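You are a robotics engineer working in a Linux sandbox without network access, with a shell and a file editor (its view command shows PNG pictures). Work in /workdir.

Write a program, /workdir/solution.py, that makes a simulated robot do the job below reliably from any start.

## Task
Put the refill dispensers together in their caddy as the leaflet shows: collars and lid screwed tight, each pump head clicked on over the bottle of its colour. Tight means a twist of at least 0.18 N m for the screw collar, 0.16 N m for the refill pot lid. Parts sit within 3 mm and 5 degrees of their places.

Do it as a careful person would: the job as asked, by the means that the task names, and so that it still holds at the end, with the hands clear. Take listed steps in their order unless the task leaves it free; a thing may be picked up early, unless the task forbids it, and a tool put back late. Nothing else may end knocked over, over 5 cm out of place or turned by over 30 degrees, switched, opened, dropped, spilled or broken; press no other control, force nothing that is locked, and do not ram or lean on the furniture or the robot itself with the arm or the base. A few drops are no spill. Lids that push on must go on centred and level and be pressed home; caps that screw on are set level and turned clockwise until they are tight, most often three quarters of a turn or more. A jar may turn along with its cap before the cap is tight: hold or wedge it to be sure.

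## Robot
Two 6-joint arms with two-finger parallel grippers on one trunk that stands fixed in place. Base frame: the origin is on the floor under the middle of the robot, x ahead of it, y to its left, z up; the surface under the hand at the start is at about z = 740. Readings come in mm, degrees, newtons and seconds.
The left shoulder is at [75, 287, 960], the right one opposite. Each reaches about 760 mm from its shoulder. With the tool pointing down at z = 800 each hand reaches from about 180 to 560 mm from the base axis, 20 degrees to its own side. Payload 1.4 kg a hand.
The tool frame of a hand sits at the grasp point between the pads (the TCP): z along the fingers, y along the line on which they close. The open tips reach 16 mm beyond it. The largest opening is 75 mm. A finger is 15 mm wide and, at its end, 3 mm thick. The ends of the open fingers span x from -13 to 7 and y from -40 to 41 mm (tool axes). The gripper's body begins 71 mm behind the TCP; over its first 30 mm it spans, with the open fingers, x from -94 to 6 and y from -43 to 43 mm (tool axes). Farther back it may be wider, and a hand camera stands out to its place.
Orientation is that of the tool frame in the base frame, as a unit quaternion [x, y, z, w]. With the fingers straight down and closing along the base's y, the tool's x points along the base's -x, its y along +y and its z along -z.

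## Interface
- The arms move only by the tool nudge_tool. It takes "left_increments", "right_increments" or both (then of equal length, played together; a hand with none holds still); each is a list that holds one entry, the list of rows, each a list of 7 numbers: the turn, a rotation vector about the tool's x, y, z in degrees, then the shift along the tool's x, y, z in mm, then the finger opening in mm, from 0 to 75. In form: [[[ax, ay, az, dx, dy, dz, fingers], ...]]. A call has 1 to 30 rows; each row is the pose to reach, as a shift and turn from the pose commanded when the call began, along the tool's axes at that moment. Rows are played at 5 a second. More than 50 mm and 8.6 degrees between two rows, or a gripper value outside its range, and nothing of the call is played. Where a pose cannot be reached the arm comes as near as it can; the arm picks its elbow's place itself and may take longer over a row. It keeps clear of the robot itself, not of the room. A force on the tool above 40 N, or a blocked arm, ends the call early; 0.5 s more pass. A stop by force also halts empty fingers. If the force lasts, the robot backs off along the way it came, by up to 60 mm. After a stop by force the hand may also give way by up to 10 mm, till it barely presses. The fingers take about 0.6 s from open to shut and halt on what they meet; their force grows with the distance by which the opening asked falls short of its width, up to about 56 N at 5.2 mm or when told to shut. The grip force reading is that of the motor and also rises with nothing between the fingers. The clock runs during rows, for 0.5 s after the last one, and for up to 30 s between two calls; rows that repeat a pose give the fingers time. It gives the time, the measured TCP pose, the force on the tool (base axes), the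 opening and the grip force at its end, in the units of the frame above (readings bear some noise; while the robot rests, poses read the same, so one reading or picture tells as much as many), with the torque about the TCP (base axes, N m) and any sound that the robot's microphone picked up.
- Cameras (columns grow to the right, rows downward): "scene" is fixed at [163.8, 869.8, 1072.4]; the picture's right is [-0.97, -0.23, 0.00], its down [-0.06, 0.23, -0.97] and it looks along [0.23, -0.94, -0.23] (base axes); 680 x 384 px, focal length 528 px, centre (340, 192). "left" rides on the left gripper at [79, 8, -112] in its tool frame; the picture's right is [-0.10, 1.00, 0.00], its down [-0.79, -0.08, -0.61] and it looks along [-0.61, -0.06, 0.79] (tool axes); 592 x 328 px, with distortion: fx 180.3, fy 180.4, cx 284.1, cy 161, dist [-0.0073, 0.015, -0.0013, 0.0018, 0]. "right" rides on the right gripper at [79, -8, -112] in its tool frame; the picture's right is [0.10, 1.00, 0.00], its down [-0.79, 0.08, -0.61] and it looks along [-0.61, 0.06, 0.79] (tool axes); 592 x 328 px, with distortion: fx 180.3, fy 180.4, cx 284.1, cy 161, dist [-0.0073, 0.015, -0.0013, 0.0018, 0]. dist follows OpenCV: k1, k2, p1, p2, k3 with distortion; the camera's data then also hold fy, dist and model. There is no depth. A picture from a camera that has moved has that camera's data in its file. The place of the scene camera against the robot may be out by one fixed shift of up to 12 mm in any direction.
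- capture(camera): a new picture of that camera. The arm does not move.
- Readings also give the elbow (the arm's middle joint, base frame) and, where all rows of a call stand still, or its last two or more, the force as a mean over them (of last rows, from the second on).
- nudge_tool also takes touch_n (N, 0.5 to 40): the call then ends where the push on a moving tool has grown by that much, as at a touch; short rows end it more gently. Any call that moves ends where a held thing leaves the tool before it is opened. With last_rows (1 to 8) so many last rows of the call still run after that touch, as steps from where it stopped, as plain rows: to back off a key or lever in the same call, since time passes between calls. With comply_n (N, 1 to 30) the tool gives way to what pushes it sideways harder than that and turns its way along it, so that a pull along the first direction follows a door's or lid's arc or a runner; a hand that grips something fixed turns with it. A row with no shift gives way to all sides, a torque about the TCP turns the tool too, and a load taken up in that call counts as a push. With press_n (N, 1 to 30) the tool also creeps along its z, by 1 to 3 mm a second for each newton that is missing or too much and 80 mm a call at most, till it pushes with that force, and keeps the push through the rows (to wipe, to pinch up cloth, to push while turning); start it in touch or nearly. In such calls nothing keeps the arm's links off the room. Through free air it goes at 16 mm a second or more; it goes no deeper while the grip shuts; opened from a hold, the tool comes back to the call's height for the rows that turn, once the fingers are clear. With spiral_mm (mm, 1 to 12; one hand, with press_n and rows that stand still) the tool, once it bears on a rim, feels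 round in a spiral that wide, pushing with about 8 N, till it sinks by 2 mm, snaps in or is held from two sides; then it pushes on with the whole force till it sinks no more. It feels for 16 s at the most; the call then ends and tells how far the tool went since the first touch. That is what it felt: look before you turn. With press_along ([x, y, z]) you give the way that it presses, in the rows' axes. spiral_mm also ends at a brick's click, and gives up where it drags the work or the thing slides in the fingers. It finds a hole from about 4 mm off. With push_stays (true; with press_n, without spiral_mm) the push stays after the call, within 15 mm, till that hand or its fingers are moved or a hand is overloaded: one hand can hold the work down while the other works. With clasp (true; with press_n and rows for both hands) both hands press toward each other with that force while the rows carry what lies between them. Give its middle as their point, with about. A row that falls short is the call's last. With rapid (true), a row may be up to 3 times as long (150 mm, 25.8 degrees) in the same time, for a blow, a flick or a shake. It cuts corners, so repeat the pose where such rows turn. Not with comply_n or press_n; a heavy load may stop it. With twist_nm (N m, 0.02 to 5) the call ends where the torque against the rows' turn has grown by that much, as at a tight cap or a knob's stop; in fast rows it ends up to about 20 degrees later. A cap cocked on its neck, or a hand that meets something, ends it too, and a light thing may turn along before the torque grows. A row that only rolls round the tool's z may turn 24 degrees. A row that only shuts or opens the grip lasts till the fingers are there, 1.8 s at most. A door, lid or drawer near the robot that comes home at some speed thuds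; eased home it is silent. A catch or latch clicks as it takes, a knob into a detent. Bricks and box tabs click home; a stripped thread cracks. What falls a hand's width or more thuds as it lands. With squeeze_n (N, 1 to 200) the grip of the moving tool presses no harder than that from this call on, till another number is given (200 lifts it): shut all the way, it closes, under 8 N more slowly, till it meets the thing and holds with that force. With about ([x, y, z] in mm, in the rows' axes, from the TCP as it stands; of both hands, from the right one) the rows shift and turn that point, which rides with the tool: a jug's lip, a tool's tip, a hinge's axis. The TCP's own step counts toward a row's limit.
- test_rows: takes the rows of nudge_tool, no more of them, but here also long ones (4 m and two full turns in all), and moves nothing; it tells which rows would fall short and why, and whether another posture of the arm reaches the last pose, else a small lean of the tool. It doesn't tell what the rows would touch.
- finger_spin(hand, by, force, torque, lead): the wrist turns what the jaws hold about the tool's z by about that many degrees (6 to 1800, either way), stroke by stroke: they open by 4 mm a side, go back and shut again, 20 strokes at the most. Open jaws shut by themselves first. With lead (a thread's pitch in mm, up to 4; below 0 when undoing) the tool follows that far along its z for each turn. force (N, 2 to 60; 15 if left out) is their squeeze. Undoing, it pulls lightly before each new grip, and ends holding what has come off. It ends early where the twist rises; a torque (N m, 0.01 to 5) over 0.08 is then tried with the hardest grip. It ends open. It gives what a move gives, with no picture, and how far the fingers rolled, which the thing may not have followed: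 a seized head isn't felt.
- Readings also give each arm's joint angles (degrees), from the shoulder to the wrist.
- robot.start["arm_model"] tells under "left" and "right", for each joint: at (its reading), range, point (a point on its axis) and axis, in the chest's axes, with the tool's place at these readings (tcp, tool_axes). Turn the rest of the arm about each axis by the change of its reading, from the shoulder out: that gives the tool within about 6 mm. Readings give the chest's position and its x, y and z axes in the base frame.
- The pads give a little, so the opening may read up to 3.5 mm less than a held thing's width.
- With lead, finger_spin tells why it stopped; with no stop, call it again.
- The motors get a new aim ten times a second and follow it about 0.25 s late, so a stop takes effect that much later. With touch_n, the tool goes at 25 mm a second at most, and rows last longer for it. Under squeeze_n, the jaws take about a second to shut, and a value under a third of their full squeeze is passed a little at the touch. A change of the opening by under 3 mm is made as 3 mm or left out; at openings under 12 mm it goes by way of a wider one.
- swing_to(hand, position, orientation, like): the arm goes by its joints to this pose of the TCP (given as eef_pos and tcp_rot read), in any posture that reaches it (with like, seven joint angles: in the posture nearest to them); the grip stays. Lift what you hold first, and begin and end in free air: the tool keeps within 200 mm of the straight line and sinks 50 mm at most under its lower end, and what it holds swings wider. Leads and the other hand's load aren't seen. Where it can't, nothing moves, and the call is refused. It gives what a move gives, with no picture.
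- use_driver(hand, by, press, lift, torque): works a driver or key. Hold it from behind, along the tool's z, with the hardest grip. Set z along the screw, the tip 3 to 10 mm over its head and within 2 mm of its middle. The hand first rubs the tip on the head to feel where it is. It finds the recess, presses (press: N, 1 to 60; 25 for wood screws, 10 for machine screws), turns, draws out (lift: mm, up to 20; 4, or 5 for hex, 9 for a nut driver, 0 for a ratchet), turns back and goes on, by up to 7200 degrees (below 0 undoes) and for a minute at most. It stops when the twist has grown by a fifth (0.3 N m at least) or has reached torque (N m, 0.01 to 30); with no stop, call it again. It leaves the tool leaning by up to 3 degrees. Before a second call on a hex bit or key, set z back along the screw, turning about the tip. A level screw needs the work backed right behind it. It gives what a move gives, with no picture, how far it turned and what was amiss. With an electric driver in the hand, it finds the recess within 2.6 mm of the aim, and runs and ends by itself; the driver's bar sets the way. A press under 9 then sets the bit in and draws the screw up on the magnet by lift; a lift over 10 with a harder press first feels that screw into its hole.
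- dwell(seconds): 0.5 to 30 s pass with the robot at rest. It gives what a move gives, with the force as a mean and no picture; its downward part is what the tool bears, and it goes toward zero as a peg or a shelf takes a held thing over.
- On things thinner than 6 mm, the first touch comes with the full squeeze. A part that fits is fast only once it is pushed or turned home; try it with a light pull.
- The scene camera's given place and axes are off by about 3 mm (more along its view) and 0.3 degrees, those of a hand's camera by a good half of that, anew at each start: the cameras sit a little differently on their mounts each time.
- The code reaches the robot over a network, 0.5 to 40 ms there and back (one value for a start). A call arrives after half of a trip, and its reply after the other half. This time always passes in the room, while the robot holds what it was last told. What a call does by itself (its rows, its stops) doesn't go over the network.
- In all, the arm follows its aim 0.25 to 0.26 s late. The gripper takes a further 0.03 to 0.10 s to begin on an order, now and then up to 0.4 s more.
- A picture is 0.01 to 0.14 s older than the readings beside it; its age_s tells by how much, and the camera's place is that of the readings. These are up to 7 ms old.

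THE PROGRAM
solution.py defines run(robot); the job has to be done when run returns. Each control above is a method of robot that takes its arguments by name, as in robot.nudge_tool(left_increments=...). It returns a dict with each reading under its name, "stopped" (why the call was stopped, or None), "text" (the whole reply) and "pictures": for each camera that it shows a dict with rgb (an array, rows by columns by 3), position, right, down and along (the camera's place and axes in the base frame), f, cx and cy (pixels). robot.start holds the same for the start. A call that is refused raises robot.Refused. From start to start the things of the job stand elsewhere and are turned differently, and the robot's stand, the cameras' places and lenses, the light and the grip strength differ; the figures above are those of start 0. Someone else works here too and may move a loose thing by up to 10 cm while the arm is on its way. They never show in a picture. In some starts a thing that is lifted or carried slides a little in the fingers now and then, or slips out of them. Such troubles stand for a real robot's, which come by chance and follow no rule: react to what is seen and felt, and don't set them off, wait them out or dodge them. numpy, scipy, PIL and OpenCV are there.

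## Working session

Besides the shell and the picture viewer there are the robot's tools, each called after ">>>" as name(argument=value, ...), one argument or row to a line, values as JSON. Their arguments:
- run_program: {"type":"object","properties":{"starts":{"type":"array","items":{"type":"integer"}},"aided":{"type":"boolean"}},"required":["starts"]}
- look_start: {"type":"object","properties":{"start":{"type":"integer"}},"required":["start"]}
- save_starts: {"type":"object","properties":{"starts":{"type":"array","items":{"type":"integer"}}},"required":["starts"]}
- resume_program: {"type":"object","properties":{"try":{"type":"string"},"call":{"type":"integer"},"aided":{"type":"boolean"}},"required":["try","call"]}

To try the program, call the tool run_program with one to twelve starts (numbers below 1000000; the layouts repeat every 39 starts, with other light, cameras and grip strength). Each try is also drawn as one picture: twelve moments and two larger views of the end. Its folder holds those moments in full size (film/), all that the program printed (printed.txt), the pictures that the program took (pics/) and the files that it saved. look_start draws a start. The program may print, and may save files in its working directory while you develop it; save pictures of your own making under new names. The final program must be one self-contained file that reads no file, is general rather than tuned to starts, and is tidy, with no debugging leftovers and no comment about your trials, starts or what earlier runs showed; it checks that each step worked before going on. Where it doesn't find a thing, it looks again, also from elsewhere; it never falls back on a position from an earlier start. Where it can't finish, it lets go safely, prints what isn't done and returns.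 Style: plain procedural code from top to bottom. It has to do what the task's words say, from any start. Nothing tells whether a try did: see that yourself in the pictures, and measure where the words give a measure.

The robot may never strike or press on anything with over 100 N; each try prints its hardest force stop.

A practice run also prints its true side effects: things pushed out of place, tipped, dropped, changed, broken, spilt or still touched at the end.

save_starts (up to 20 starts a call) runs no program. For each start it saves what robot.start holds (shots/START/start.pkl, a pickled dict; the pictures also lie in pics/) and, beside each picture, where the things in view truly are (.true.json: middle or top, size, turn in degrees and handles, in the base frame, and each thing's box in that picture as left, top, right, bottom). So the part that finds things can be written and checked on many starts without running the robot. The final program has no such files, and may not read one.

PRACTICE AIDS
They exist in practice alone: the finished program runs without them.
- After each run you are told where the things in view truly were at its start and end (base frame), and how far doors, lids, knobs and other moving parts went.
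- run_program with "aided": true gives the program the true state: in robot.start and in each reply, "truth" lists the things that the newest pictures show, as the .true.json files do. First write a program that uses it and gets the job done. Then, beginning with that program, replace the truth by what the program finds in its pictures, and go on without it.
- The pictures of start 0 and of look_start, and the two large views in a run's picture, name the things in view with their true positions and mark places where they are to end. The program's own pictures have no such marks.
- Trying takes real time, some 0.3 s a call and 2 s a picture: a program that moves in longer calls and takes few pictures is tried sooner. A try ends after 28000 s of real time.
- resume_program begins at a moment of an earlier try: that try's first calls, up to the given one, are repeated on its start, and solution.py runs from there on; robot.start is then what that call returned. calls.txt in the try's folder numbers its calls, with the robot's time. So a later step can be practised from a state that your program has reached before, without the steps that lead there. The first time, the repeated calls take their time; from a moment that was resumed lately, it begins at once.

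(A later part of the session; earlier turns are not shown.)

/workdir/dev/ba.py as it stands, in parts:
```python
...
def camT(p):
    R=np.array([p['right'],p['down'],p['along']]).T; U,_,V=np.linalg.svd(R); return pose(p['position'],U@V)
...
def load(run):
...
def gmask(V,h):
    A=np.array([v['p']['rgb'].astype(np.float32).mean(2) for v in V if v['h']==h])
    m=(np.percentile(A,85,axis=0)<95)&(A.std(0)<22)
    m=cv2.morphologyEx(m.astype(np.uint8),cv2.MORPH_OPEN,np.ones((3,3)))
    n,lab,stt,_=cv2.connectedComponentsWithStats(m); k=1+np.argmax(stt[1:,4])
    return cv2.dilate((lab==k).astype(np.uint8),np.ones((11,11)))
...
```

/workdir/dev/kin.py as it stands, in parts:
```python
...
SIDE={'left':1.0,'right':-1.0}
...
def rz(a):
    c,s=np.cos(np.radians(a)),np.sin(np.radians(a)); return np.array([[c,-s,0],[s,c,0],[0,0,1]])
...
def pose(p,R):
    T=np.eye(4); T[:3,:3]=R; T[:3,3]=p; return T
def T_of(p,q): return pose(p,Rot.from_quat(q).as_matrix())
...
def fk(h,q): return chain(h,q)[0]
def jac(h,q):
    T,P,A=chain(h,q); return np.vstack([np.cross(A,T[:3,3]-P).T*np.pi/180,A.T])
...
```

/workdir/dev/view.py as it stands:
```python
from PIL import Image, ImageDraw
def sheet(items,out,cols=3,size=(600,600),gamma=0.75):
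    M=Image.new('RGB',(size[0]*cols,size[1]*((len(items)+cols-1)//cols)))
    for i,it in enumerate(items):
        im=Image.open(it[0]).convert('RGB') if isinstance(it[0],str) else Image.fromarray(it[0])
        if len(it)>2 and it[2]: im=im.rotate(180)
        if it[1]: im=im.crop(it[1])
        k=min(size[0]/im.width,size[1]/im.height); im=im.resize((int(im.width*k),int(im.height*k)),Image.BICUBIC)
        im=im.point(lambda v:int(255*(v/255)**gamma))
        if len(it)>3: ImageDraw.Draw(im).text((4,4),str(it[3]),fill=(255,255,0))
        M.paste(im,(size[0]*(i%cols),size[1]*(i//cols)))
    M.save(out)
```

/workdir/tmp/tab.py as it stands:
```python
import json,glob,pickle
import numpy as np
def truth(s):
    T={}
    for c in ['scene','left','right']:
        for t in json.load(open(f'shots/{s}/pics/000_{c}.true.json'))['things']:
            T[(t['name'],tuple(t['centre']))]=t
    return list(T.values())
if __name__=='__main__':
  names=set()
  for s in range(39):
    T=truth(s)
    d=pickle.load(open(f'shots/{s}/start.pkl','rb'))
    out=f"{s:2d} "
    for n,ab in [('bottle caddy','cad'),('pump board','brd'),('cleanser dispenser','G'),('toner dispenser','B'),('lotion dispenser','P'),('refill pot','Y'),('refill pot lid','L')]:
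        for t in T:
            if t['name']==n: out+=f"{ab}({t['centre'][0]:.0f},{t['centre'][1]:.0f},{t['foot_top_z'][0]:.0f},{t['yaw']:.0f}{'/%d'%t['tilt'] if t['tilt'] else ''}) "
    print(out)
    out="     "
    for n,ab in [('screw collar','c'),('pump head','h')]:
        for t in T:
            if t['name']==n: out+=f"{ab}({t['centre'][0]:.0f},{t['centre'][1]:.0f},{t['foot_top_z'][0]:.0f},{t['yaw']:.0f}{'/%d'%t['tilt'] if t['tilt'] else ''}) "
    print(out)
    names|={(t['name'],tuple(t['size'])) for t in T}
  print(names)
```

View /workdir/tmp/a.png

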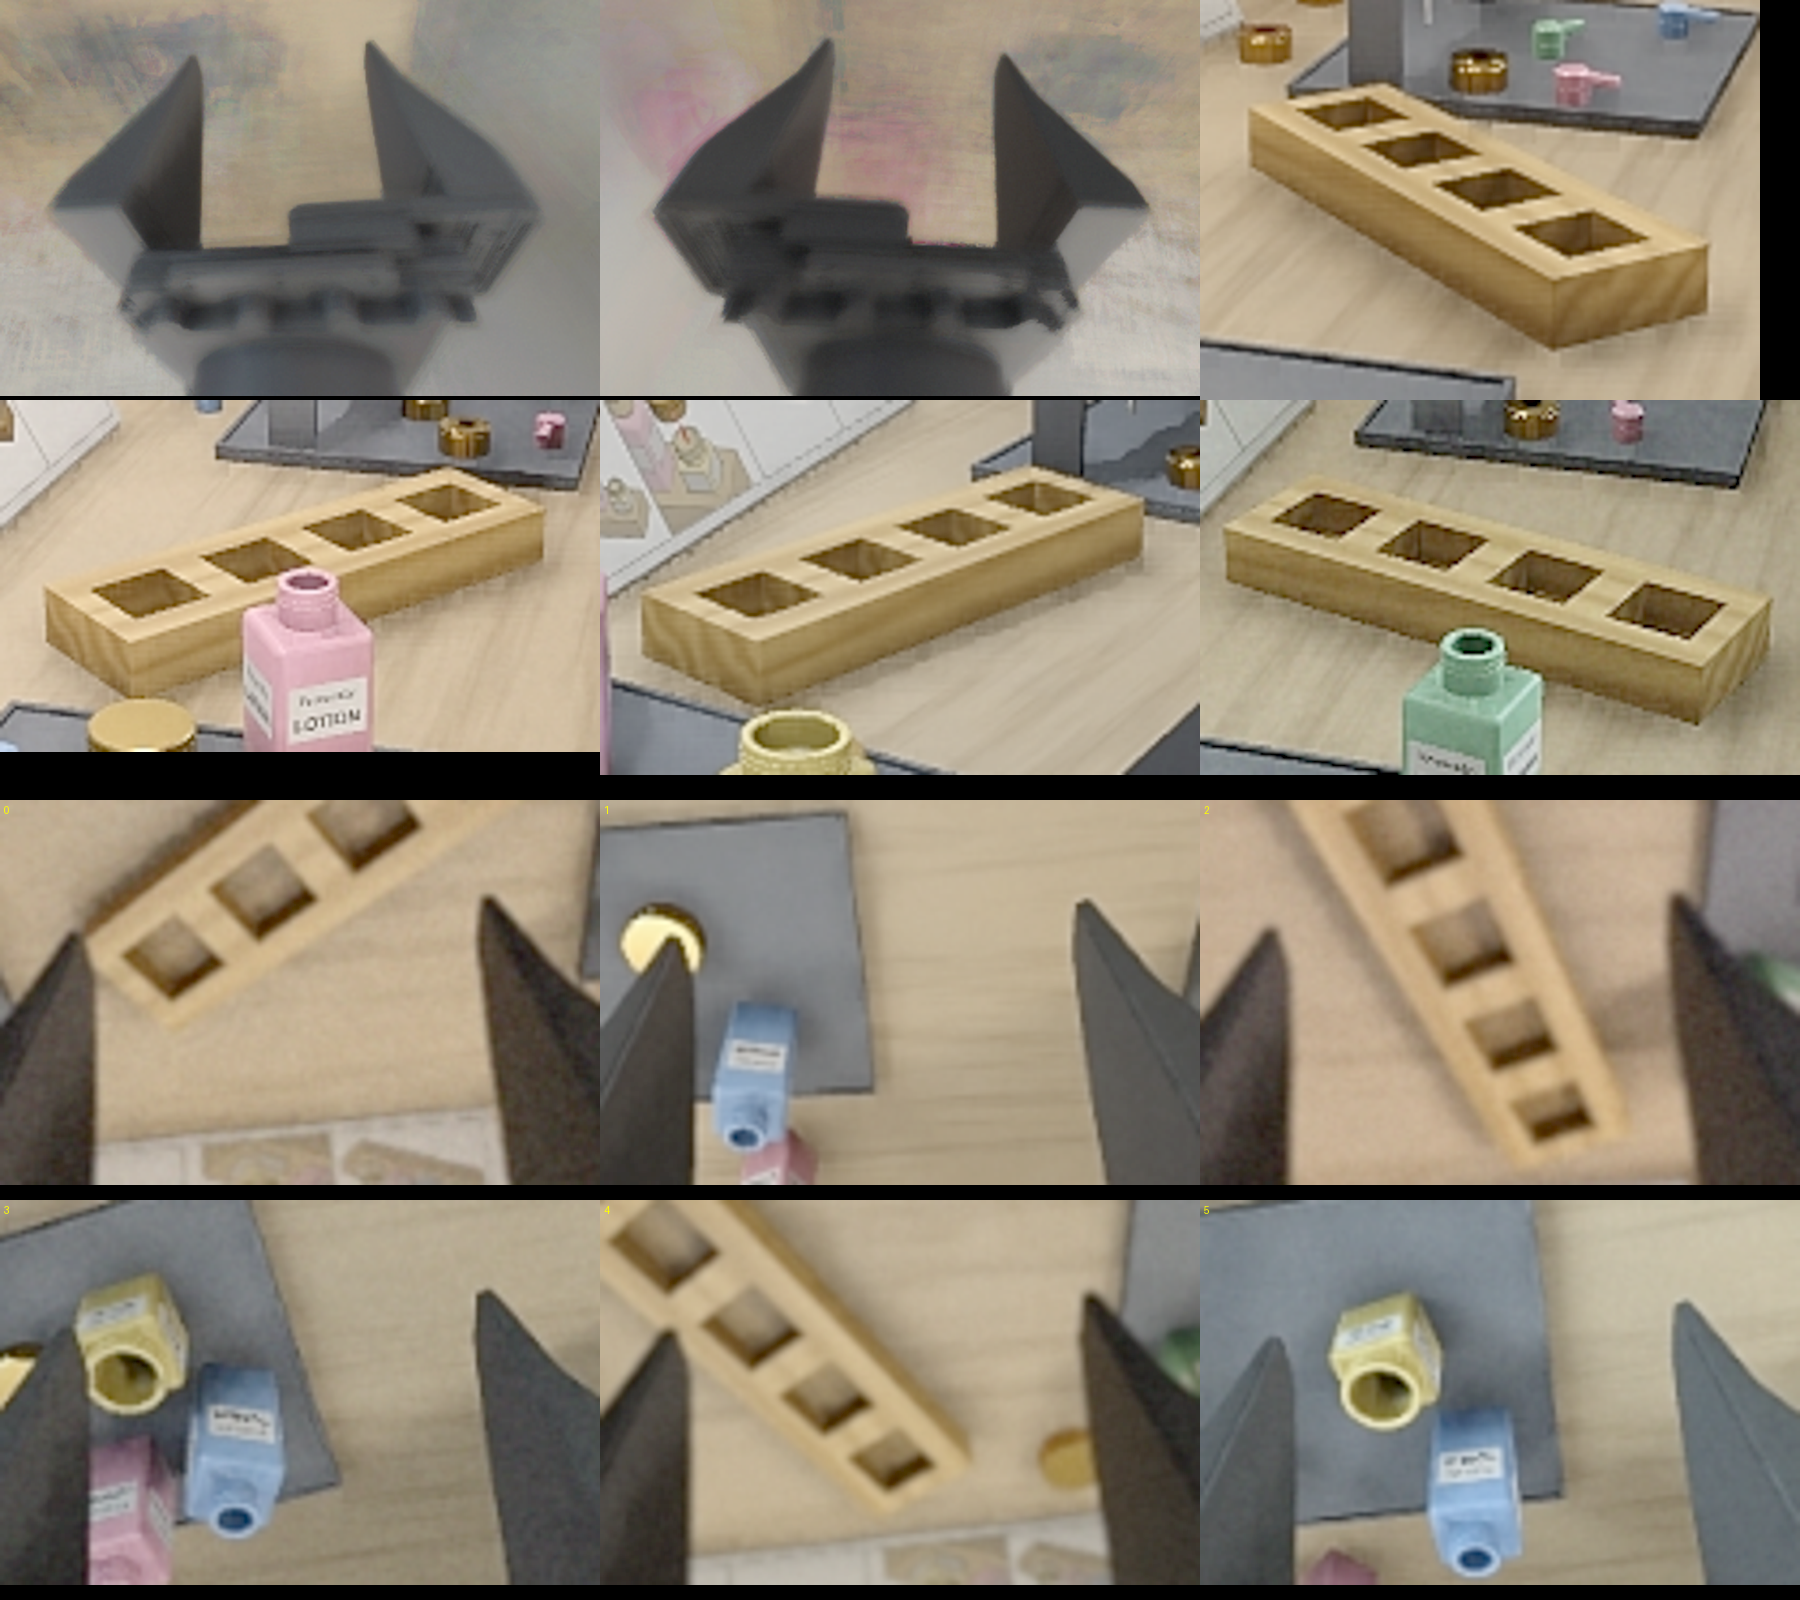

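```bash
cd /workdir
cat > dev/eng0.py <<'E'
exec(open('/workdir/dev/ba.py').read().split("if __name__")[0])
sys.path.insert(0,'/workdir/dev')
from view import *
def d6(x): return pose(x[:3],Rot.from_rotvec(x[3:6],degrees=True).as_matrix())
def xf(T,P): return P@T[:3,:3].T+T[:3,3]
def proj(p,T,P):
    c=(P-T[:3,3])@T[:3,:3]; z=np.maximum(c[:,2],5); x=c[:,0]/z; y=c[:,1]/z; r2=np.minimum(x*x+y*y,6)
    k1,k2,p1,p2,_=p.get('dist',np.zeros(5)); g=1+r2*(k1+k2*r2)
    return np.c_[p['f']*(x*g+2*p1*x*y+p2*(r2+2*x*x))+p['cx']-.5,p.get('fy',p['f'])*(y*g+p1*(r2+2*y*y)+2*p2*x*y)+p['cy']-.5]
def hidden(C,P,boxes):
    out=np.zeros(len(P),bool)
    for T,lo,hi in boxes:
        a=(C-T[:3,3])@T[:3,:3]; d=(P-C)@T[:3,:3]; d[abs(d)<1e-9]=1e-9
        t0=(np.array(lo)-a)/d; t1=(np.array(hi)-a)/d
        n=np.minimum(t0,t1).max(1); f=np.maximum(t0,t1).min(1)
        out|=(n<f)&(n<1)&(f>0)
    return out
def measure(img,uv,n,L):
    s=np.arange(-L-1,L+1.01,.5); t=np.c_[-n[:,1],n[:,0]]; prof=0
    for k in (-1.5,0,1.5):
        g=(uv[:,None]+s[None,:,None]*n[:,None]+k*t[:,None]).astype(np.float32)
        prof=prof+cv2.remap(img,g[...,0],g[...,1],cv2.INTER_CUBIC,borderMode=cv2.BORDER_REPLICATE)/3
    G=np.linalg.norm(prof[:,3:]-prof[:,:-3],axis=2); sc=(s[3:]+s[:-3])/2
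    pk=(G[:,1:-1]>=G[:,:-2])&(G[:,1:-1]>G[:,2:])
    W=G[:,1:-1]*pk*np.exp(-.5*(sc[1:-1]/(0.8*L))**2); k=W.argmax(1)+1; i=np.arange(len(uv))
    a,b,c=G[i,k-1],G[i,k],G[i,k+1]
    return sc[k]+.5*np.clip(.5*(a-c)/np.minimum(a-2*b+c,-1e-6),-.5,.5),b*(W.max(1)>0)
def seg(a,b,n):
    a=np.array(a,float);b=np.array(b,float);u=np.linspace(.1,.9,n)[:,None]
    return np.c_[a+u*(b-a),np.tile((b-a)/np.linalg.norm(b-a),(n,1))]
def rect(cx,cy,hx,hy,z,nx,ny):
    return np.vstack([seg([cx-hx,cy+s*hy,z],[cx+hx,cy+s*hy,z],nx) for s in(-1,1)]+[seg([cx+s*hx,cy-hy,z],[cx+s*hx,cy+hy,z],ny) for s in(-1,1)])
def planar(x,z=740): return pose([x[0],x[1],z],rz(x[2]))
E
cat > dev/gt.py <<'E'
exec(open('/workdir/dev/eng0.py').read())
run=sys.argv[1]
st,V,X,ci,pi,N,good=pickle.load(open(f'/workdir/tmp/ba_{run}.pkl','rb'))
_,L=pickle.load(open(f'/workdir/runs/{run}/log.pkl','rb'))
TR={}
for l in L:
    for t in l.get('truth',[]): TR[t['name'],tuple(t['centre'])]=t
def tr(n): return [t for t in TR.values() if t['name']==n]
M={h:gmask(V,h) for h in SIDE}
g=np.r_[[[*tr(n)[0]['centre'][:2],tr(n)[0]['yaw']] for n in('bottle caddy','bottle board','pump board')]].ravel()
g=np.r_[g,21,21,60,128,38,110,100,115,110].astype(float); g0=g.copy()
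def world(g):
    T=planar(g[:3]); E=[np.vstack([rect(c*g[11],0,g[9],g[10],30,7,7) for c in(-1.5,-.5,.5,1.5)]+[rect(0,0,g[12],g[13],30,30,9)])]
    out=[np.c_[xf(T,E[0][:,:3]),E[0][:,3:]@T[:3,:3].T]]
    for x,hx,hy in((g[3:6],g[14],g[15]),(g[6:9],g[16],g[17])):
        T=planar(x); e=rect(0,0,hx,hy,11,25,25); out.append(np.c_[xf(T,e[:,:3]),e[:,3:]@T[:3,:3].T])
    return np.vstack(out)
boxes=[]
for t in TR.values():
    if 'dispenser' in t['name'] or 'pot' in t['name'] or 'collar' in t['name'] or 'head' in t['name']:
        s=np.array(t['size'])/2+2; boxes.append((pose(t['centre'],rz(t['yaw'])),-s,s))
boxes+=[(planar(g[6:9]),[-102,48,0],[102,82,128]),(planar(g[:3]),[-127,-37,0],[127,37,29])]
for v in V: v['img']=v['p']['rgb'].astype(np.float32); v['C']=v['Tb'].copy()
nc=len(V)
for it,Lr in enumerate([5,4,3,2.5,2,2,2]):
    E=world(g); H=np.zeros((nc*6+len(g),)*2); b=np.zeros(len(H)); allr=[]
    dE=[(world(g+np.eye(len(g))[k]*.01)-E)[:,:3] for k in range(len(g))]
    for i,v in enumerate(V):
        C=v['C']; uv=proj(v['p'],C,E[:,:3]); t=proj(v['p'],C,E[:,:3]+E[:,3:])-uv; t/=np.linalg.norm(t,axis=1)[:,None]+1e-9; n=np.c_[-t[:,1],t[:,0]]
        ok=(uv[:,0]>6)&(uv[:,0]<585)&(uv[:,1]>6)&(uv[:,1]<321)&((E[:,:3]-C[:3,3])@C[:3,2]>40)&~hidden(C[:3,3],E[:,:3],boxes)
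        ok[ok]&=M[v['h']][uv[ok,1].astype(int),uv[ok,0].astype(int)]==0
        for sl,x in((slice(-200,-100),g[3:6]),(slice(-100,None),g[6:9])):
            o=np.cross(E[sl,3:],[0,0,1]); o*=np.sign(((E[sl,:3]-planar(x)[:3,3])*o).sum(1))[:,None]
            ok[sl]&=((C[:3,3]-E[sl,:3])*o).sum(1)<-5
        H[i*6:i*6+6,i*6:i*6+6]+=np.diag([.01]*3+[.3]*3); v['n']=ok.sum()
        if ok.sum()<5: v['sd']=np.ones(6)*9; continue
        P=E[ok,:3]; uv=uv[ok]; n=n[ok]; d,s=measure(v['img'],uv,n,Lr)
        w=np.clip(s/25,0,1)**2/(1+(d/(Lr/5))**2)/.3**2
        J=np.array([((proj(v['p'],C@d6(np.eye(6)[k]*.01),P)-uv)*n).sum(1)/.01 for k in range(6)]+[((proj(v['p'],C,P+e[ok])-uv)*n).sum(1)/.01 for e in dE]).T
        idx=np.r_[i*6:i*6+6,nc*6:len(H)]; H[np.ix_(idx,idx)]+=J.T@(J*w[:,None]); b[idx]+=J.T@(w*d); allr.append(d[s>15])
        v['sd']=np.sqrt(np.diag(np.linalg.inv(H[i*6:i*6+6,i*6:i*6+6]))); v['dbg']=(uv,n,d,s)
    pw=np.array([10,10,3,3,3,1,3,3,1,.1,.1,.1,3,3,1,1,1,1])*30; H[nc*6:,nc*6:]+=np.diag(pw); b[nc*6:]+=pw*(g0-g)
    dx=np.linalg.solve(H,b); g+=dx[nc*6:]
    for i,v in enumerate(V): v['C']=v['C']@d6(dx[i*6:i*6+6])
    allr=np.concatenate(allr)
print(run,g,np.median(abs(allr))*1.48,np.median([v['sd'] for v in V],0))
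its=[]
for v in V[3::18]:
    im=cv2.resize(v['p']['rgb'],None,fx=3,fy=3,interpolation=cv2.INTER_CUBIC); uv,n,d,s=v['dbg']
    for a,k,q in zip(uv,d,s): cv2.circle(im,tuple(np.round(a*3+1).astype(int)),1,(0,255,0) if abs(k)<.4 and q>10 else (255,0,0),-1)
    its.append((im,None,1))
sheet(its,'/workdir/tmp/a.png',cols=2,size=(900,500))
for v in V: v.pop('img')
pickle.dump((st,V,g),open(f'/workdir/tmp/gt_{run}.pkl','wb'))
E
export OMP_NUM_THREADS=1 OPENBLAS_NUM_THREADS=1; ls tmp/*.pkl; time python3 dev/gt.py 005_start7; python3 dev/gt.py 005_start3;  python3 dev/gt.py 005_start5
```

```text
tmp/ba_005_start3.pkl
tmp/ba_005_start5.pkl
tmp/ba_005_start7.pkl
005_start7 [ 370.73 -109.98 -171.1   365.37  200.14  -90.08  346.54 -331.21  -88.18   20.48   20.43   62.14  128.2    38.11  108.92   99.62  113.98  108.76] 0.16110966980457306 [0.49 0.73 0.42 0.11 0.08 0.05]
005_start3 [ 406.04   43.95    9.72  433.95  349.18  -79.39  414.93 -205.02  -89.94   20.59   20.59   62.22  128.29   38.01  108.84   98.29  114.25  109.53] 0.1671815437078476 [0.57 0.73 0.35 0.11 0.09 0.06]
005_start5 [ 443.29   62.53  -94.68  414.65  348.91  -90.28  414.39 -205.67  -89.9    20.7    20.76   62.32  128.52   38.19  112.61   99.36  113.99  109.23] 0.22007406309247016 [0.75 1.01 0.44 0.15 0.1  0.07]Traceback (most recent call last):
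  File "/workdir/dev/gt.py", line 49, in <module>
    im=cv2.resize(v['p']['rgb'],None,fx=3,fy=3,interpolation=cv2.INTER_CUBIC); uv,n,d,s=v['dbg']
                                                                                        ~^^^^^^^
KeyError: 'dbg'

real	0m3.091s
user	0m2.613s
sys	0m0.463s
```

View /workdir/tmp/a.png

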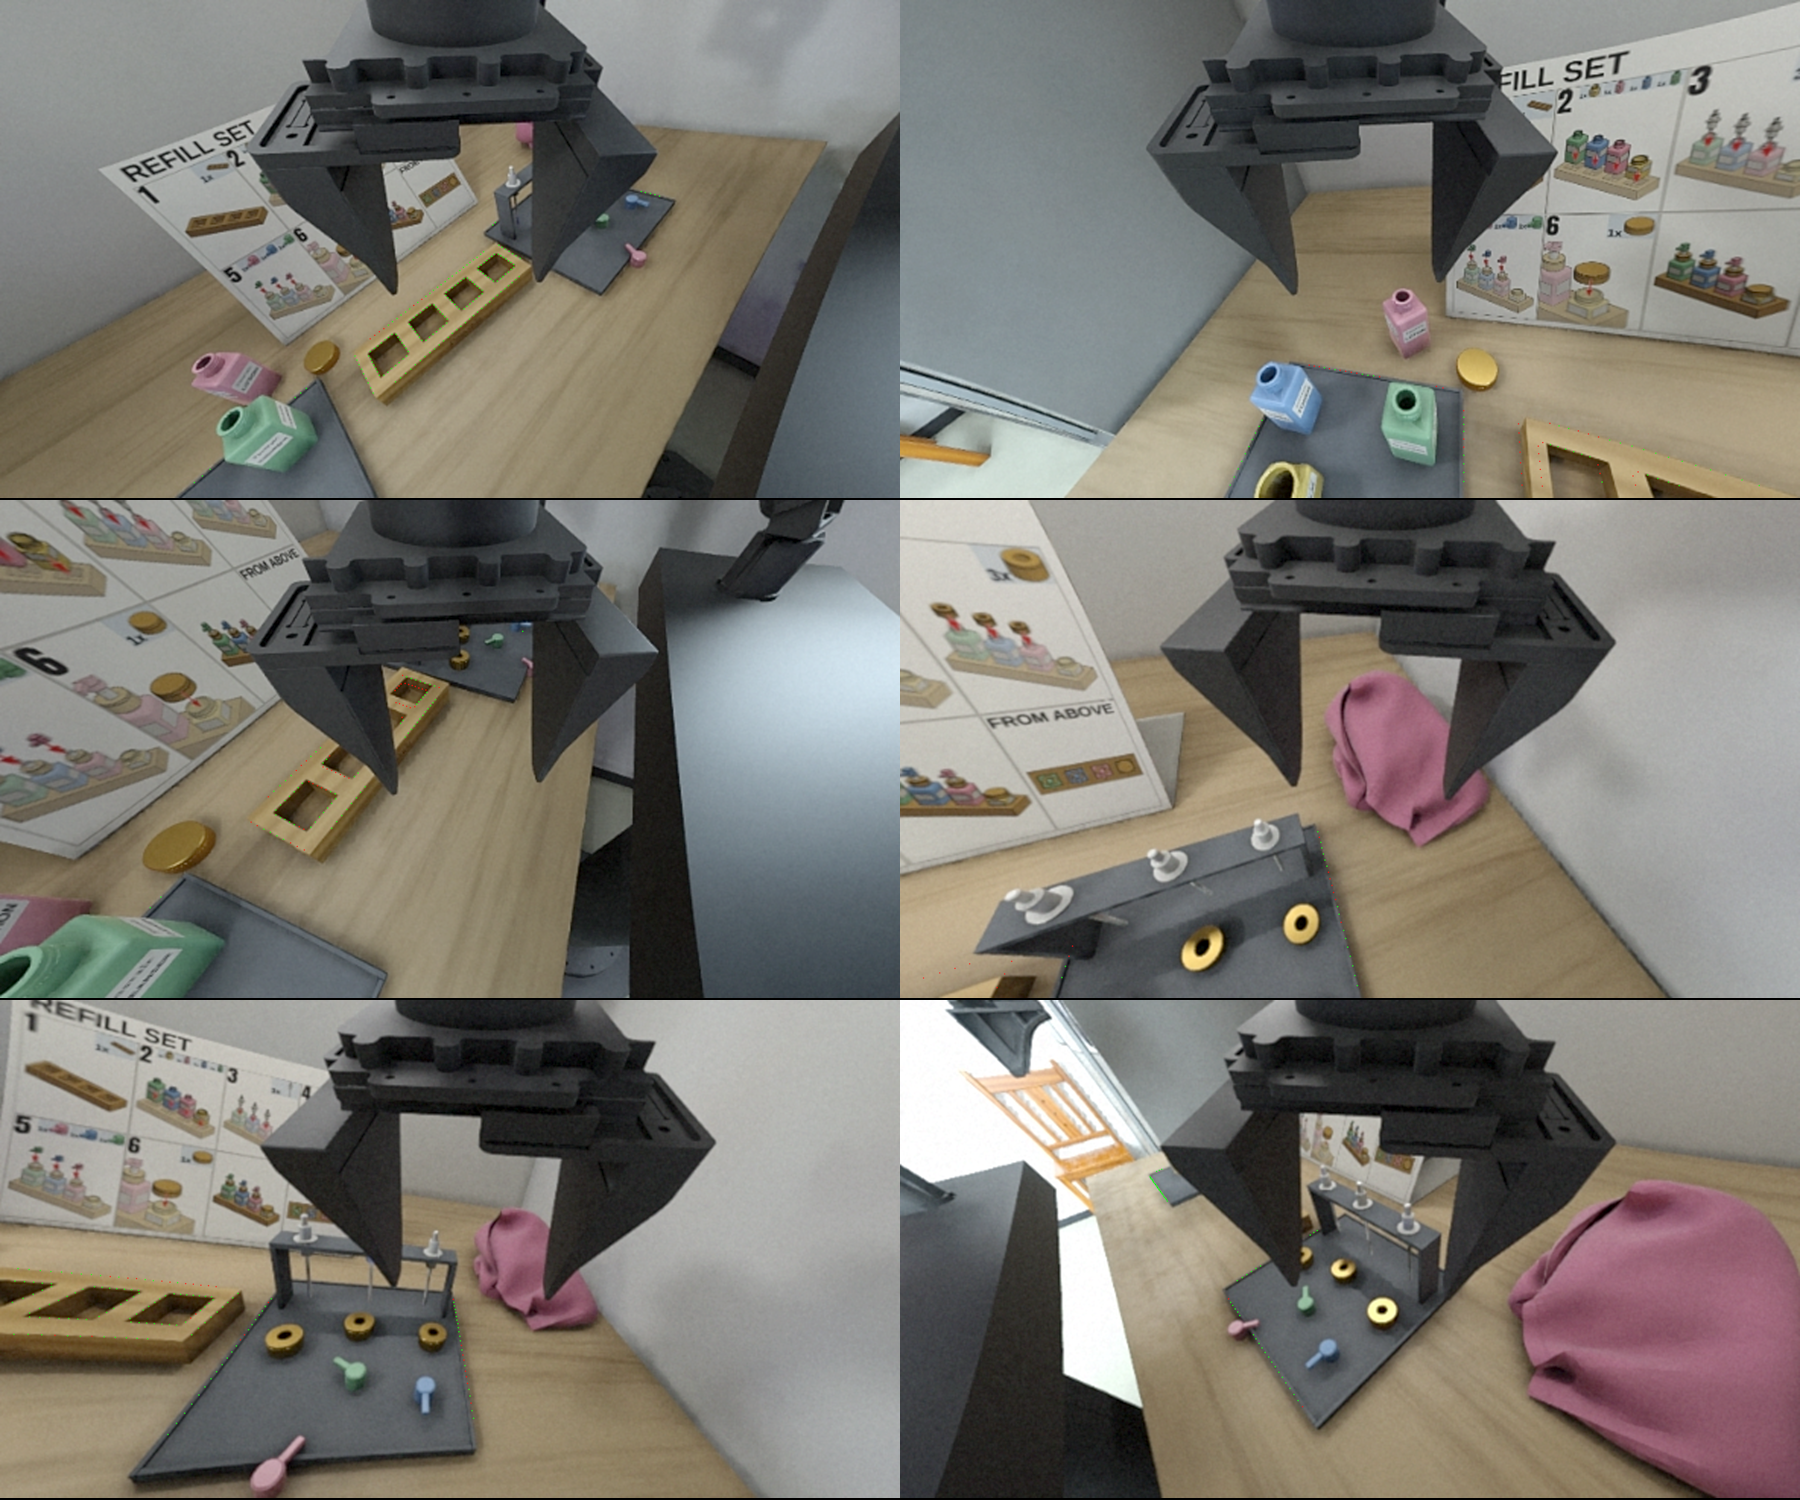

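```bash
cd /workdir; cat > dev/gt.py <<'E'
exec(open('/workdir/dev/eng0.py').read())
run=sys.argv[1]
st,V,X,ci,pi,N,good=pickle.load(open(f'/workdir/tmp/ba_{run}.pkl','rb'))
_,L=pickle.load(open(f'/workdir/runs/{run}/log.pkl','rb'))
TR={}
for l in L:
    for t in l.get('truth',[]): TR[t['name'],tuple(t['centre'])]=t
def tr(n): return [t for t in TR.values() if t['name']==n]
M={h:gmask(V,h) for h in SIDE}
g=np.r_[[[*tr(n)[0]['centre'][:2],tr(n)[0]['yaw']] for n in('bottle caddy','bottle board','pump board')]].ravel()
g=np.r_[g,20.6,20.6,62,128,38,109.5,99.5,114.5,109.5].astype(float); g0=g.copy()
def world(g):
    T=planar(g[:3]); E=[np.vstack([rect(c*g[11],0,g[9],g[10],30,7,7) for c in(-1.5,-.5,.5,1.5)]+[rect(0,0,g[12],g[13],30,30,9)])]
    out=[np.c_[xf(T,E[0][:,:3]),E[0][:,3:]@T[:3,:3].T]]
    for x,hx,hy in((g[3:6],g[14],g[15]),(g[6:9],g[16],g[17])):
        T=planar(x); e=rect(0,0,hx,hy,11,25,25); out.append(np.c_[xf(T,e[:,:3]),e[:,3:]@T[:3,:3].T])
    return np.vstack(out)
boxes=[]
for t in TR.values():
    if 'dispenser' in t['name'] or 'pot' in t['name'] or 'collar' in t['name'] or 'head' in t['name']:
        s=np.array(t['size'])/2+2; boxes.append((pose(t['centre'],rz(t['yaw'])),-s,s))
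boxes+=[(planar(g[6:9]),[-102,48,0],[102,82,128]),(planar(g[:3]),[-127,-37,0],[127,37,29])]
HC={}
for h in SIDE:
    A=np.array([np.linalg.inv(v['tool'])@v['T'] for v in V if v['h']==h]); HC[h]=pose(A[:,:3,3].mean(0),Rot.from_matrix(A[:,:3,:3]).mean().as_matrix())
def qfine(v):
    q=v['q'].copy(); T=v['T']@np.linalg.inv(HC[v['h']])
    Tq=fk(v['h'],q); e=np.r_[v['tool'][:3,3]-Tq[:3,3],Rot.from_matrix(v['T'][:3,:3]@HC[v['h']][:3,:3].T@Tq[:3,:3].T).as_rotvec(degrees=True)]
    W=np.array([1/.06]*3+[1/.02]*3); J=jac(v['h'],q)*W[:,None]
    return q+np.linalg.solve(J.T@J+np.eye(6)/.03**2,J.T@(W*e))
par={}
for v in V: v['img']=v['p']['rgb'].astype(np.float32); v['qq']=qfine(v); v['e']=np.zeros(6)
for h in SIDE:
    W=[v for v in V if v['h']==h and v['nobs']>60]
    def res(x):
        o=[]
        for v in W:
            T=fk(h,v['qq']+x)@HC[h]; o.append(np.r_[(v['Tb'][:3,3]-T[:3,3])*.3,5*Rot.from_matrix(v['Tb'][:3,:3]@T[:3,:3].T).as_rotvec(degrees=True)])
        return np.ravel(o)
    par[h]=np.r_[least_squares(res,np.full(6,.5),loss='soft_l1').x,np.zeros(6)]
def cam(v,x): return fk(v['h'],v['qq']+x[:6])@HC[v['h']]@d6(x[6:])
nc=len(V); n0=nc*6
for it,(Lr,se) in enumerate([(8,.02),(8,.02),(6,.02),(6,.05),(5,.1),(4,.2),(3,.3),(2.5,.3),(2,.3),(2,.3),(2,.3)]):
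    E=world(g); H=np.zeros((n0+24+len(g),)*2); b=np.zeros(len(H)); allr=[]
    dE=[(world(g+np.eye(len(g))[k]*.01)-E)[:,:3] for k in range(len(g))]
    for i,v in enumerate(V):
        x=par[v['h']]+np.r_[v['e'],np.zeros(6)]
        C=v['C']=cam(v,x); uv=proj(v['p'],C,E[:,:3]); t=proj(v['p'],C,E[:,:3]+E[:,3:])-uv; t/=np.linalg.norm(t,axis=1)[:,None]+1e-9; n=np.c_[-t[:,1],t[:,0]]
        ok=(uv[:,0]>6)&(uv[:,0]<585)&(uv[:,1]>6)&(uv[:,1]<321)&((E[:,:3]-C[:3,3])@C[:3,2]>40)&~hidden(C[:3,3],E[:,:3],boxes)
        ok[ok]&=M[v['h']][uv[ok,1].astype(int),uv[ok,0].astype(int)]==0
        for sl,y in((slice(-200,-100),g[3:6]),(slice(-100,None),g[6:9])):
            o=np.cross(E[sl,3:],[0,0,1]); o*=np.sign(((E[sl,:3]-planar(y)[:3,3])*o).sum(1))[:,None]
            ok[sl]&=((C[:3,3]-E[sl,:3])*o).sum(1)<-5
        H[i*6:i*6+6,i*6:i*6+6]+=np.eye(6)/se**2; b[i*6:i*6+6]-=v['e']/se**2; v['n']=ok.sum()
        if ok.sum()<5: v['sd']=np.ones(6)*9; continue
        P=E[ok,:3]; uv=uv[ok]; n=n[ok]; d,s=measure(v['img'],uv,n,Lr)
        w=np.clip(s/25,0,1)**2/(1+(d/(Lr/5))**2)/.5**2
        J=[((proj(v['p'],cam(v,x+np.eye(12)[k]*.01),P)-uv)*n).sum(1)/.01 for k in range(12)]
        J=np.array(J[:6]+J+[((proj(v['p'],C,P+e[ok])-uv)*n).sum(1)/.01 for e in dE]).T
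        k=n0+12*(v['h']=='right'); idx=np.r_[i*6:i*6+6,k:k+12,n0+24:len(H)]; H[np.ix_(idx,idx)]+=J.T@(J*w[:,None]); b[idx]+=J.T@(w*d); allr.append(d[s>15])
        v['sd']=np.sqrt(np.diag(np.linalg.inv(H[i*6:i*6+6,i*6:i*6+6]))); v['dbg']=(uv,n,d,s); v['Hq']=(J.T@(J*w[:,None]))[:6,:6]
    pw=np.r_[np.tile([.1]*6+[1]*3+[40]*3,2),np.array([10,10,3,3,3,1,3,3,1,1,1,100,3,3,1,1,1,1])*(30 if it>4 else 3000)]
    H[n0:,n0:]+=np.diag(pw); b[n0:]+=pw*np.r_[-par['left'],-par['right'],g0-g]
    dx=np.linalg.solve(H,b); g+=dx[n0+24:]; par['left']+=dx[n0:n0+12]; par['right']+=dx[n0+12:n0+24]
    for i,v in enumerate(V): v['e']+=dx[i*6:i*6+6]
    allr=np.concatenate(allr)
print(run,g,np.median(abs(allr))*1.48)
for h in SIDE:
    W=[v for v in V if v['h']==h and v['n']>120]; e=np.array([v['e'] for v in W]); dq=np.sign([v['dq'] for v in W]); q=np.array([v['qq'] for v in W])
    print(h,len(W),par[h],'\n  e sd',e.std(0),'post sd',np.median([v['sd'] for v in W],0),'backlash',(e*dq).mean(0))
    D=np.array([np.r_[v['C'][:3,3]-cam(v,par[h])[:3,3],Rot.from_matrix(v['C'][:3,:3]@cam(v,par[h])[:3,:3].T).as_rotvec(degrees=True)] for v in W]); print('  cam resid',D.std(0))
    D=np.array([fk(h,v['qq']+par[h][:6]+v['e'])[:3,3]-fk(h,v['qq']+par[h][:6])[:3,3] for v in W]); print('  tcp resid',D.std(0))
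    D=np.array([fk(h,v['qq']+par[h][:6]+v['e'])[:3,3]-fk(h,v['qq'])[:3,3] for v in W]); print('  tcp raw',D.mean(0),D.std(0))
for v in V: v.pop('img')
pickle.dump((st,V,g,par,HC),open(f'/workdir/tmp/gt_{run}.pkl','wb'))
E
export OMP_NUM_THREADS=1 OPENBLAS_NUM_THREADS=1; time python3 dev/gt.py 005_start7; python3 dev/gt.py 005_start3;  python3 dev/gt.py 005_start5
```

```text
005_start7 [ 371.04 -109.89 -171.07  365.35  199.7   -90.12  346.1  -331.16  -88.18   20.41   20.39   61.98  127.89   38.01  108.72   99.54  114.33  108.99] 0.1991093847155571
left 42 [ 0.24 -2.86  2.84 -4.02 -0.43  4.57  2.19 -1.1  -6.24  0.04  0.16 -0.05] 
  e sd [0.52 0.4  0.29 0.34 0.27 0.41] post sd [0.11 0.17 0.18 0.15 0.09 0.13] backlash [-0.    0.01 -0.09 -0.   -0.05 -0.06]
  cam resid [1.29 2.68 2.43 0.29 0.38 0.31]
  tcp resid [1.62 2.9  3.06]
  tcp raw [ 1.03 -6.79  1.08] [2.82 3.88 2.75]
right 40 [ 0.28 -1.67  1.82 -2.35  0.36  1.32  1.05 -0.76 -1.98  0.06 -0.02 -0.07] 
  e sd [0.2  0.25 0.16 0.25 0.16 0.19] post sd [0.11 0.15 0.17 0.13 0.11 0.11] backlash [-0.05  0.05 -0.05 -0.06 -0.04  0.07]
  cam resid [0.73 0.98 1.66 0.15 0.19 0.2 ]
  tcp resid [0.65 0.97 1.8 ]
  tcp raw [1.36 1.55 1.09] [1.06 1.26 1.27]
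005_start3 [ 406.1    44.09    9.46  434.13  348.82  -79.86  414.77 -204.97  -90.24   20.52   20.53   62.02  127.93   37.92  109.15   99.22  114.59  109.04] 0.18644728079438208
left 43 [ 1.1  -1.11  1.46 -2.34  2.2   0.32 -1.07  0.19 -0.81 -0.38  0.32  0.32] 
  e sd [0.26 0.3  0.25 0.2  0.32 0.21] post sd [0.1  0.15 0.19 0.13 0.1  0.14] backlash [-0.02  0.07 -0.05 -0.   -0.1  -0.02]
  cam resid [0.74 1.28 1.62 0.3  0.16 0.19]
  tcp resid [0.72 1.21 1.64]
  tcp raw [ 2.7  -0.93 -0.91] [1.04 2.65 1.56]
right 42 [-0.92  0.37  0.05  0.87 -1.03  4.71  1.31  0.94  0.95 -0.17  0.15  0.04] 
  e sd [0.13 0.08 0.13 0.19 0.21 0.17] post sd [0.1  0.13 0.2  0.16 0.12 0.13] backlash [-0.08 -0.02  0.   -0.05  0.01  0.03]
  cam resid [0.77 0.77 0.51 0.28 0.22 0.2 ]
  tcp resid [1.07 1.11 0.89]
  tcp raw [-3.6  -0.94 -2.15] [2.52 2.13 1.74]
005_start5 [ 443.06   61.95  -94.54  414.9   350.34  -90.4   414.73 -205.23  -89.8    20.62   20.61   62.    127.95   37.85  109.09   98.58  113.4   109.25] 0.1629980194568634
left 50 [ 0.21  0.31 -0.13  0.51  0.05 -2.99  0.79  0.63 -0.57 -0.08  0.02 -0.02] 
  e sd [0.12 0.13 0.11 0.19 0.22 0.13] post sd [0.09 0.15 0.2  0.15 0.08 0.15] backlash [-0.08 -0.01 -0.03  0.01 -0.06 -0.  ]
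  cam resid [0.65 0.79 0.87 0.24 0.18 0.14]
  tcp resid [0.84 1.16 0.79]
  tcp raw [-0.84  1.56 -1.08] [1.51 1.53 0.96]
right 45 [-0.5   3.47 -3.44  4.14  0.54 -4.3   2.25  2.38  5.04  0.13  0.11 -0.09] 
  e sd [0.31 0.22 0.2  0.22 0.22 0.29] post sd [0.11 0.14 0.2  0.16 0.1  0.14] backlash [-0.1  -0.06  0.03 -0.05 -0.03  0.02]
  cam resid [0.72 1.89 1.5  0.31 0.34 0.16]
  tcp resid [0.9  2.23 1.92]
  tcp raw [ 0.75 -7.97 -4.96] [2.45 2.65 3.34]
real	0m5.830s
user	0m5.329s
sys	0m0.492s
```

```bash
cd /workdir; cat > tmp/t.py <<'E'
exec(open('/workdir/dev/eng0.py').read())
st,V,g,par,HC=pickle.load(open(f'/workdir/tmp/gt_005_start7.pkl','rb'))
its=[]
W=[v for v in V if v['h']=='left' and v['n']>120]
for v in W[::3]: print(v['e'],v['qq'],v['n'])
W.sort(key=lambda v:-np.linalg.norm(v['e']))
for v in W[:16:4]:
    im=cv2.resize(v['p']['rgb'],None,fx=3,fy=3,interpolation=cv2.INTER_CUBIC); uv,n,d,s=v['dbg']
    for a,k,q in zip(uv,d,s): cv2.circle(im,tuple(np.round(a*3+1).astype(int)),2,(0,255,0) if abs(k)<.4 and q>10 else (255,0,0),-1)
    its.append((im,None,1))
sheet(its,'/workdir/tmp/a.png',cols=2,size=(800,444))
E
python3 tmp/t.py
```

```text
[ 0.76  0.46  0.1  -0.11  0.54  0.46] [ 21.03  24.06  80.48  60.07  76.91 -43.32] 224
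[0.49 0.35 0.45 0.33 0.52 0.7 ] [ 11.31  39.95  56.66  81.18 101.43 -25.99] 204
[ 0.75  0.27 -0.37 -0.11 -0.44  0.16] [ 32.15 -16.4  129.39  49.31  89.44 -29.17] 160
[ 0.75  0.54  0.34 -0.34  0.32  0.74] [ 22.98  22.63  81.81  56.28  86.1  -41.51] 213
[-0.44 -0.71 -0.29  0.35 -0.14 -0.39] [ 15.89 -12.63 124.11  53.89  96.89  31.71] 151
[ 0.25  0.61  0.21 -0.24 -0.09  0.12] [36.89 33.03 70.66 60.08 94.1  16.93] 158
[-0.04  0.33  0.57 -0.65  0.41  0.03] [14.01 33.82 77.6  69.47 81.29  3.21] 231
[-0.04 -0.25 -0.38  0.4  -0.16 -0.36] [-19.5   -9.91 132.22  43.19  63.13 -51.11] 227
[-0.69 -0.4  -0.05  0.48 -0.18 -0.56] [-0.8  27.87 78.79 81.74 82.32  2.5 ] 230
[ 0.38 -0.14 -0.17  0.25  0.2   0.26] [ 17.32   3.69 113.28  64.73  80.77 -20.92] 132
[-0.36 -0.17  0.15  0.22  0.5  -0.4 ] [-11.84  14.54  99.51  72.38  65.99 -82.48] 180
[-0.38  0.04 -0.   -0.23 -0.08 -0.4 ] [ -8.38   3.85 104.03  77.89  90.47 -37.81] 159
[ 0.61  0.86  0.59 -0.41 -0.21  0.19] [39.43 46.11 53.68 68.07 92.38  2.72] 229
[-0.06 -0.09 -0.03  0.35  0.08  0.59] [ -6.77   7.67 117.59  59.83  96.83 -32.91] 209
```

View /workdir/tmp/a.png

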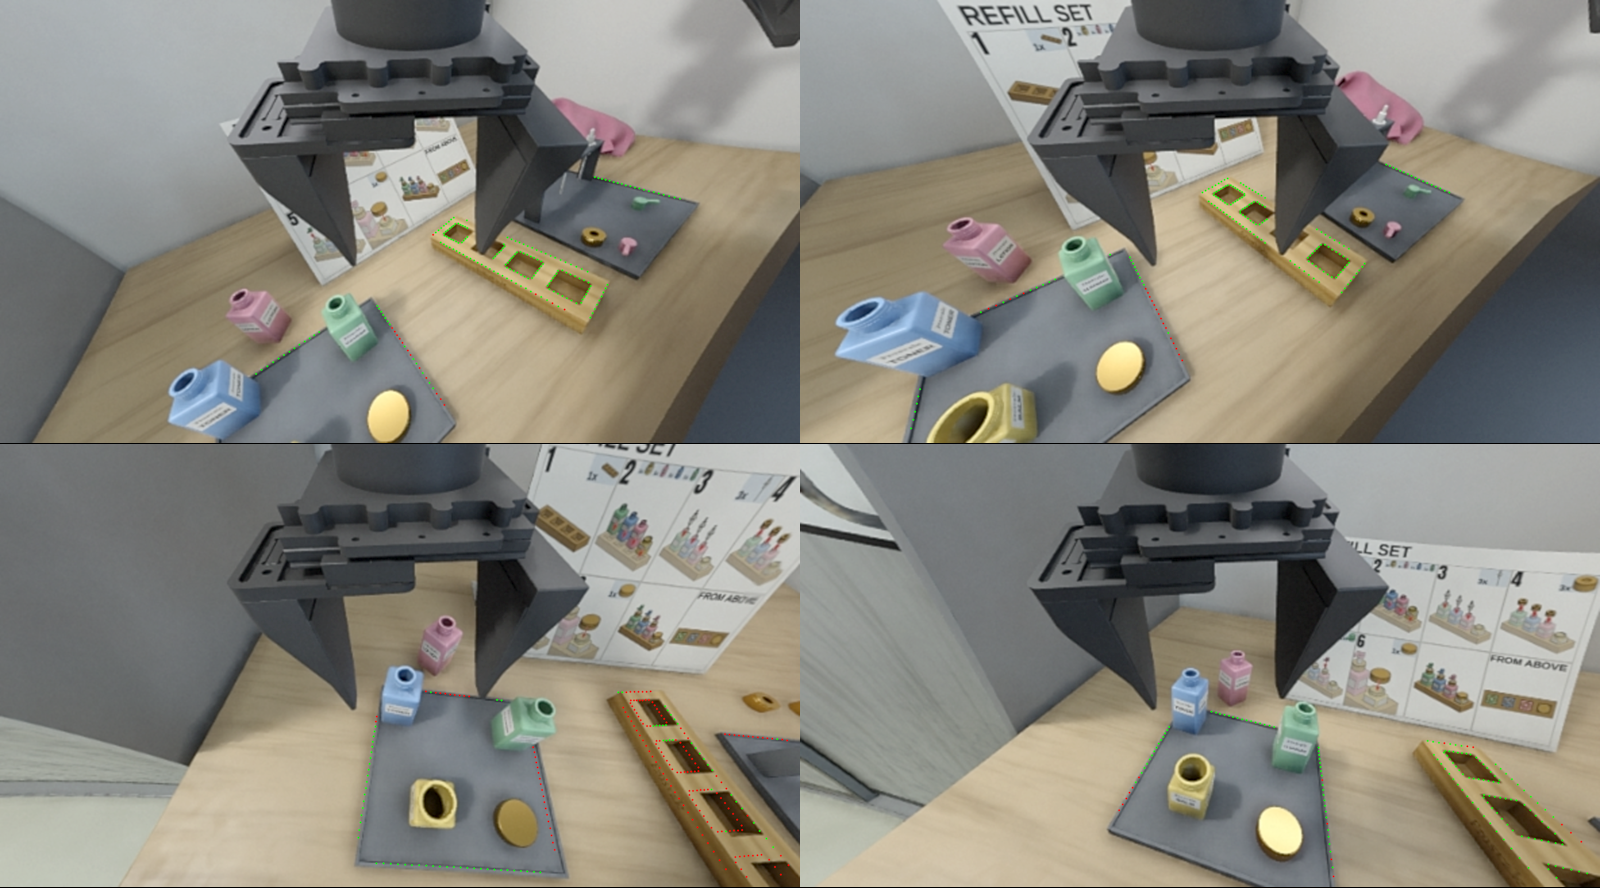

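```bash
cd /workdir; cat > tmp/t.py <<'E'
exec(open('/workdir/dev/eng0.py').read())
def outline(w=75):
    E=[]
    for s in(-1,1):
        E.append(np.vstack([seg([-7.5,s*w/2,15],[-50,s*w/2,-31],14),seg([6.5,s*(w/2+2.5),15],[6.5,s*(w/2+12),-22],10),seg([6.5,s*(w/2+1.2),16],[-5,s*w/2,16],3)]))
    return np.vstack(E)
E=outline()
its=[]
for h in SIDE:
    D=[];G=[]
    for s in range(39):
        d=pickle.load(open(f'shots/{s}/start.pkl','rb')); p=d['pictures'][h]
        H=np.linalg.inv(T_of(d[h+'_eef_pos'],d[h+'_tcp_rot']))@camT(p)
        sg=SIDE[h]; H0=pose([79,7.7*sg,-112.3],np.array([[-0.0975*sg, -0.7869, -0.6094], [0.9952, -0.0769*sg, -0.0599*sg], [0.0, -0.6123, 0.7906]]))
        img=p['rgb'].astype(np.float32); C=H0.copy()
        for L in(4,3,2,2):
            uv=proj(p,C,E[:,:3]); t=proj(p,C,E[:,:3]+E[:,3:])-uv; t/=np.linalg.norm(t,axis=1)[:,None]; n=np.c_[-t[:,1],t[:,0]]
            dd,st=measure(img,uv,n,L); w=np.clip(st/30,0,1)**2/(1+(dd/1)**2)
            J=np.array([((proj(p,C@d6(np.eye(6)[k]*.01),E[:,:3])-uv)*n).sum(1)/.01 for k in range(3)]).T
            C=C@d6(np.r_[np.linalg.solve(J.T@(J*w[:,None])+np.eye(3)*.01,J.T@(w*dd)),0,0,0])
        D.append((np.linalg.inv(H0)@C)[:3,3]); G.append((np.linalg.inv(H0)@H)[:3,3])
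        if s in(5,13):
            im=cv2.resize(p['rgb'],None,fx=6,fy=6,interpolation=cv2.INTER_CUBIC)
            for a in proj(p,C,E[:,:3]): cv2.circle(im,tuple(np.round(a*6+2.5).astype(int)),2,(0,255,0),-1)
            its.append((im,(190*6,115*6,390*6,245*6)))
    D=np.array(D);G=np.array(G); print(h,'fit',np.median(D,0),D.std(0),'given',G.std(0),'diff',(D-G).std(0)); print(np.c_[D,G][:8])
sheet(its,'tmp/a.png',cols=2,size=(750,490))
E
python3 tmp/t.py
```

```text
left fit [-0.24 -3.17  4.02] [0.94 1.   1.53] given [0.8  0.65 0.51] diff [1.22 1.11 1.63]
[[-1.09 -4.01  5.17 -0.63  0.62  0.89]
 [-0.6  -4.46  4.2  -0.7  -0.12  0.25]
 [ 0.42 -2.64  1.86 -1.13  0.09  0.5 ]
 [-0.24 -2.63  5.89 -1.14 -0.93 -0.1 ]
 [-0.52 -2.88  5.93 -0.02  0.9   1.08]
 [-0.56 -4.52  3.69 -0.77 -1.04 -0.28]
 [-1.1  -3.45  2.32  0.38 -0.89 -0.29]
 [ 1.23 -2.01  2.41 -0.22  0.45  0.51]]
right fit [-0.01 -2.08  3.87] [0.86 1.03 1.96] given [0.61 0.51 0.41] diff [1.11 1.08 2.18]
[[-1.03 -1.74  2.42  0.75  0.95  0.18]
 [ 1.67 -1.64  4.57 -0.46  0.53  0.13]
 [ 0.01 -1.39  1.22  0.13  0.85  0.42]
 [ 1.25 -2.71  3.98 -0.65  0.84  0.45]
 [-1.07 -2.08  3.37  1.02  0.43 -0.08]
 [ 1.04 -1.    6.17 -0.66  1.02 -0.1 ]
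 [ 1.61 -0.55  1.44 -0.75 -0.21 -0.38]
 [ 1.28 -2.3   1.21  0.61  0.86  0.21]]
```

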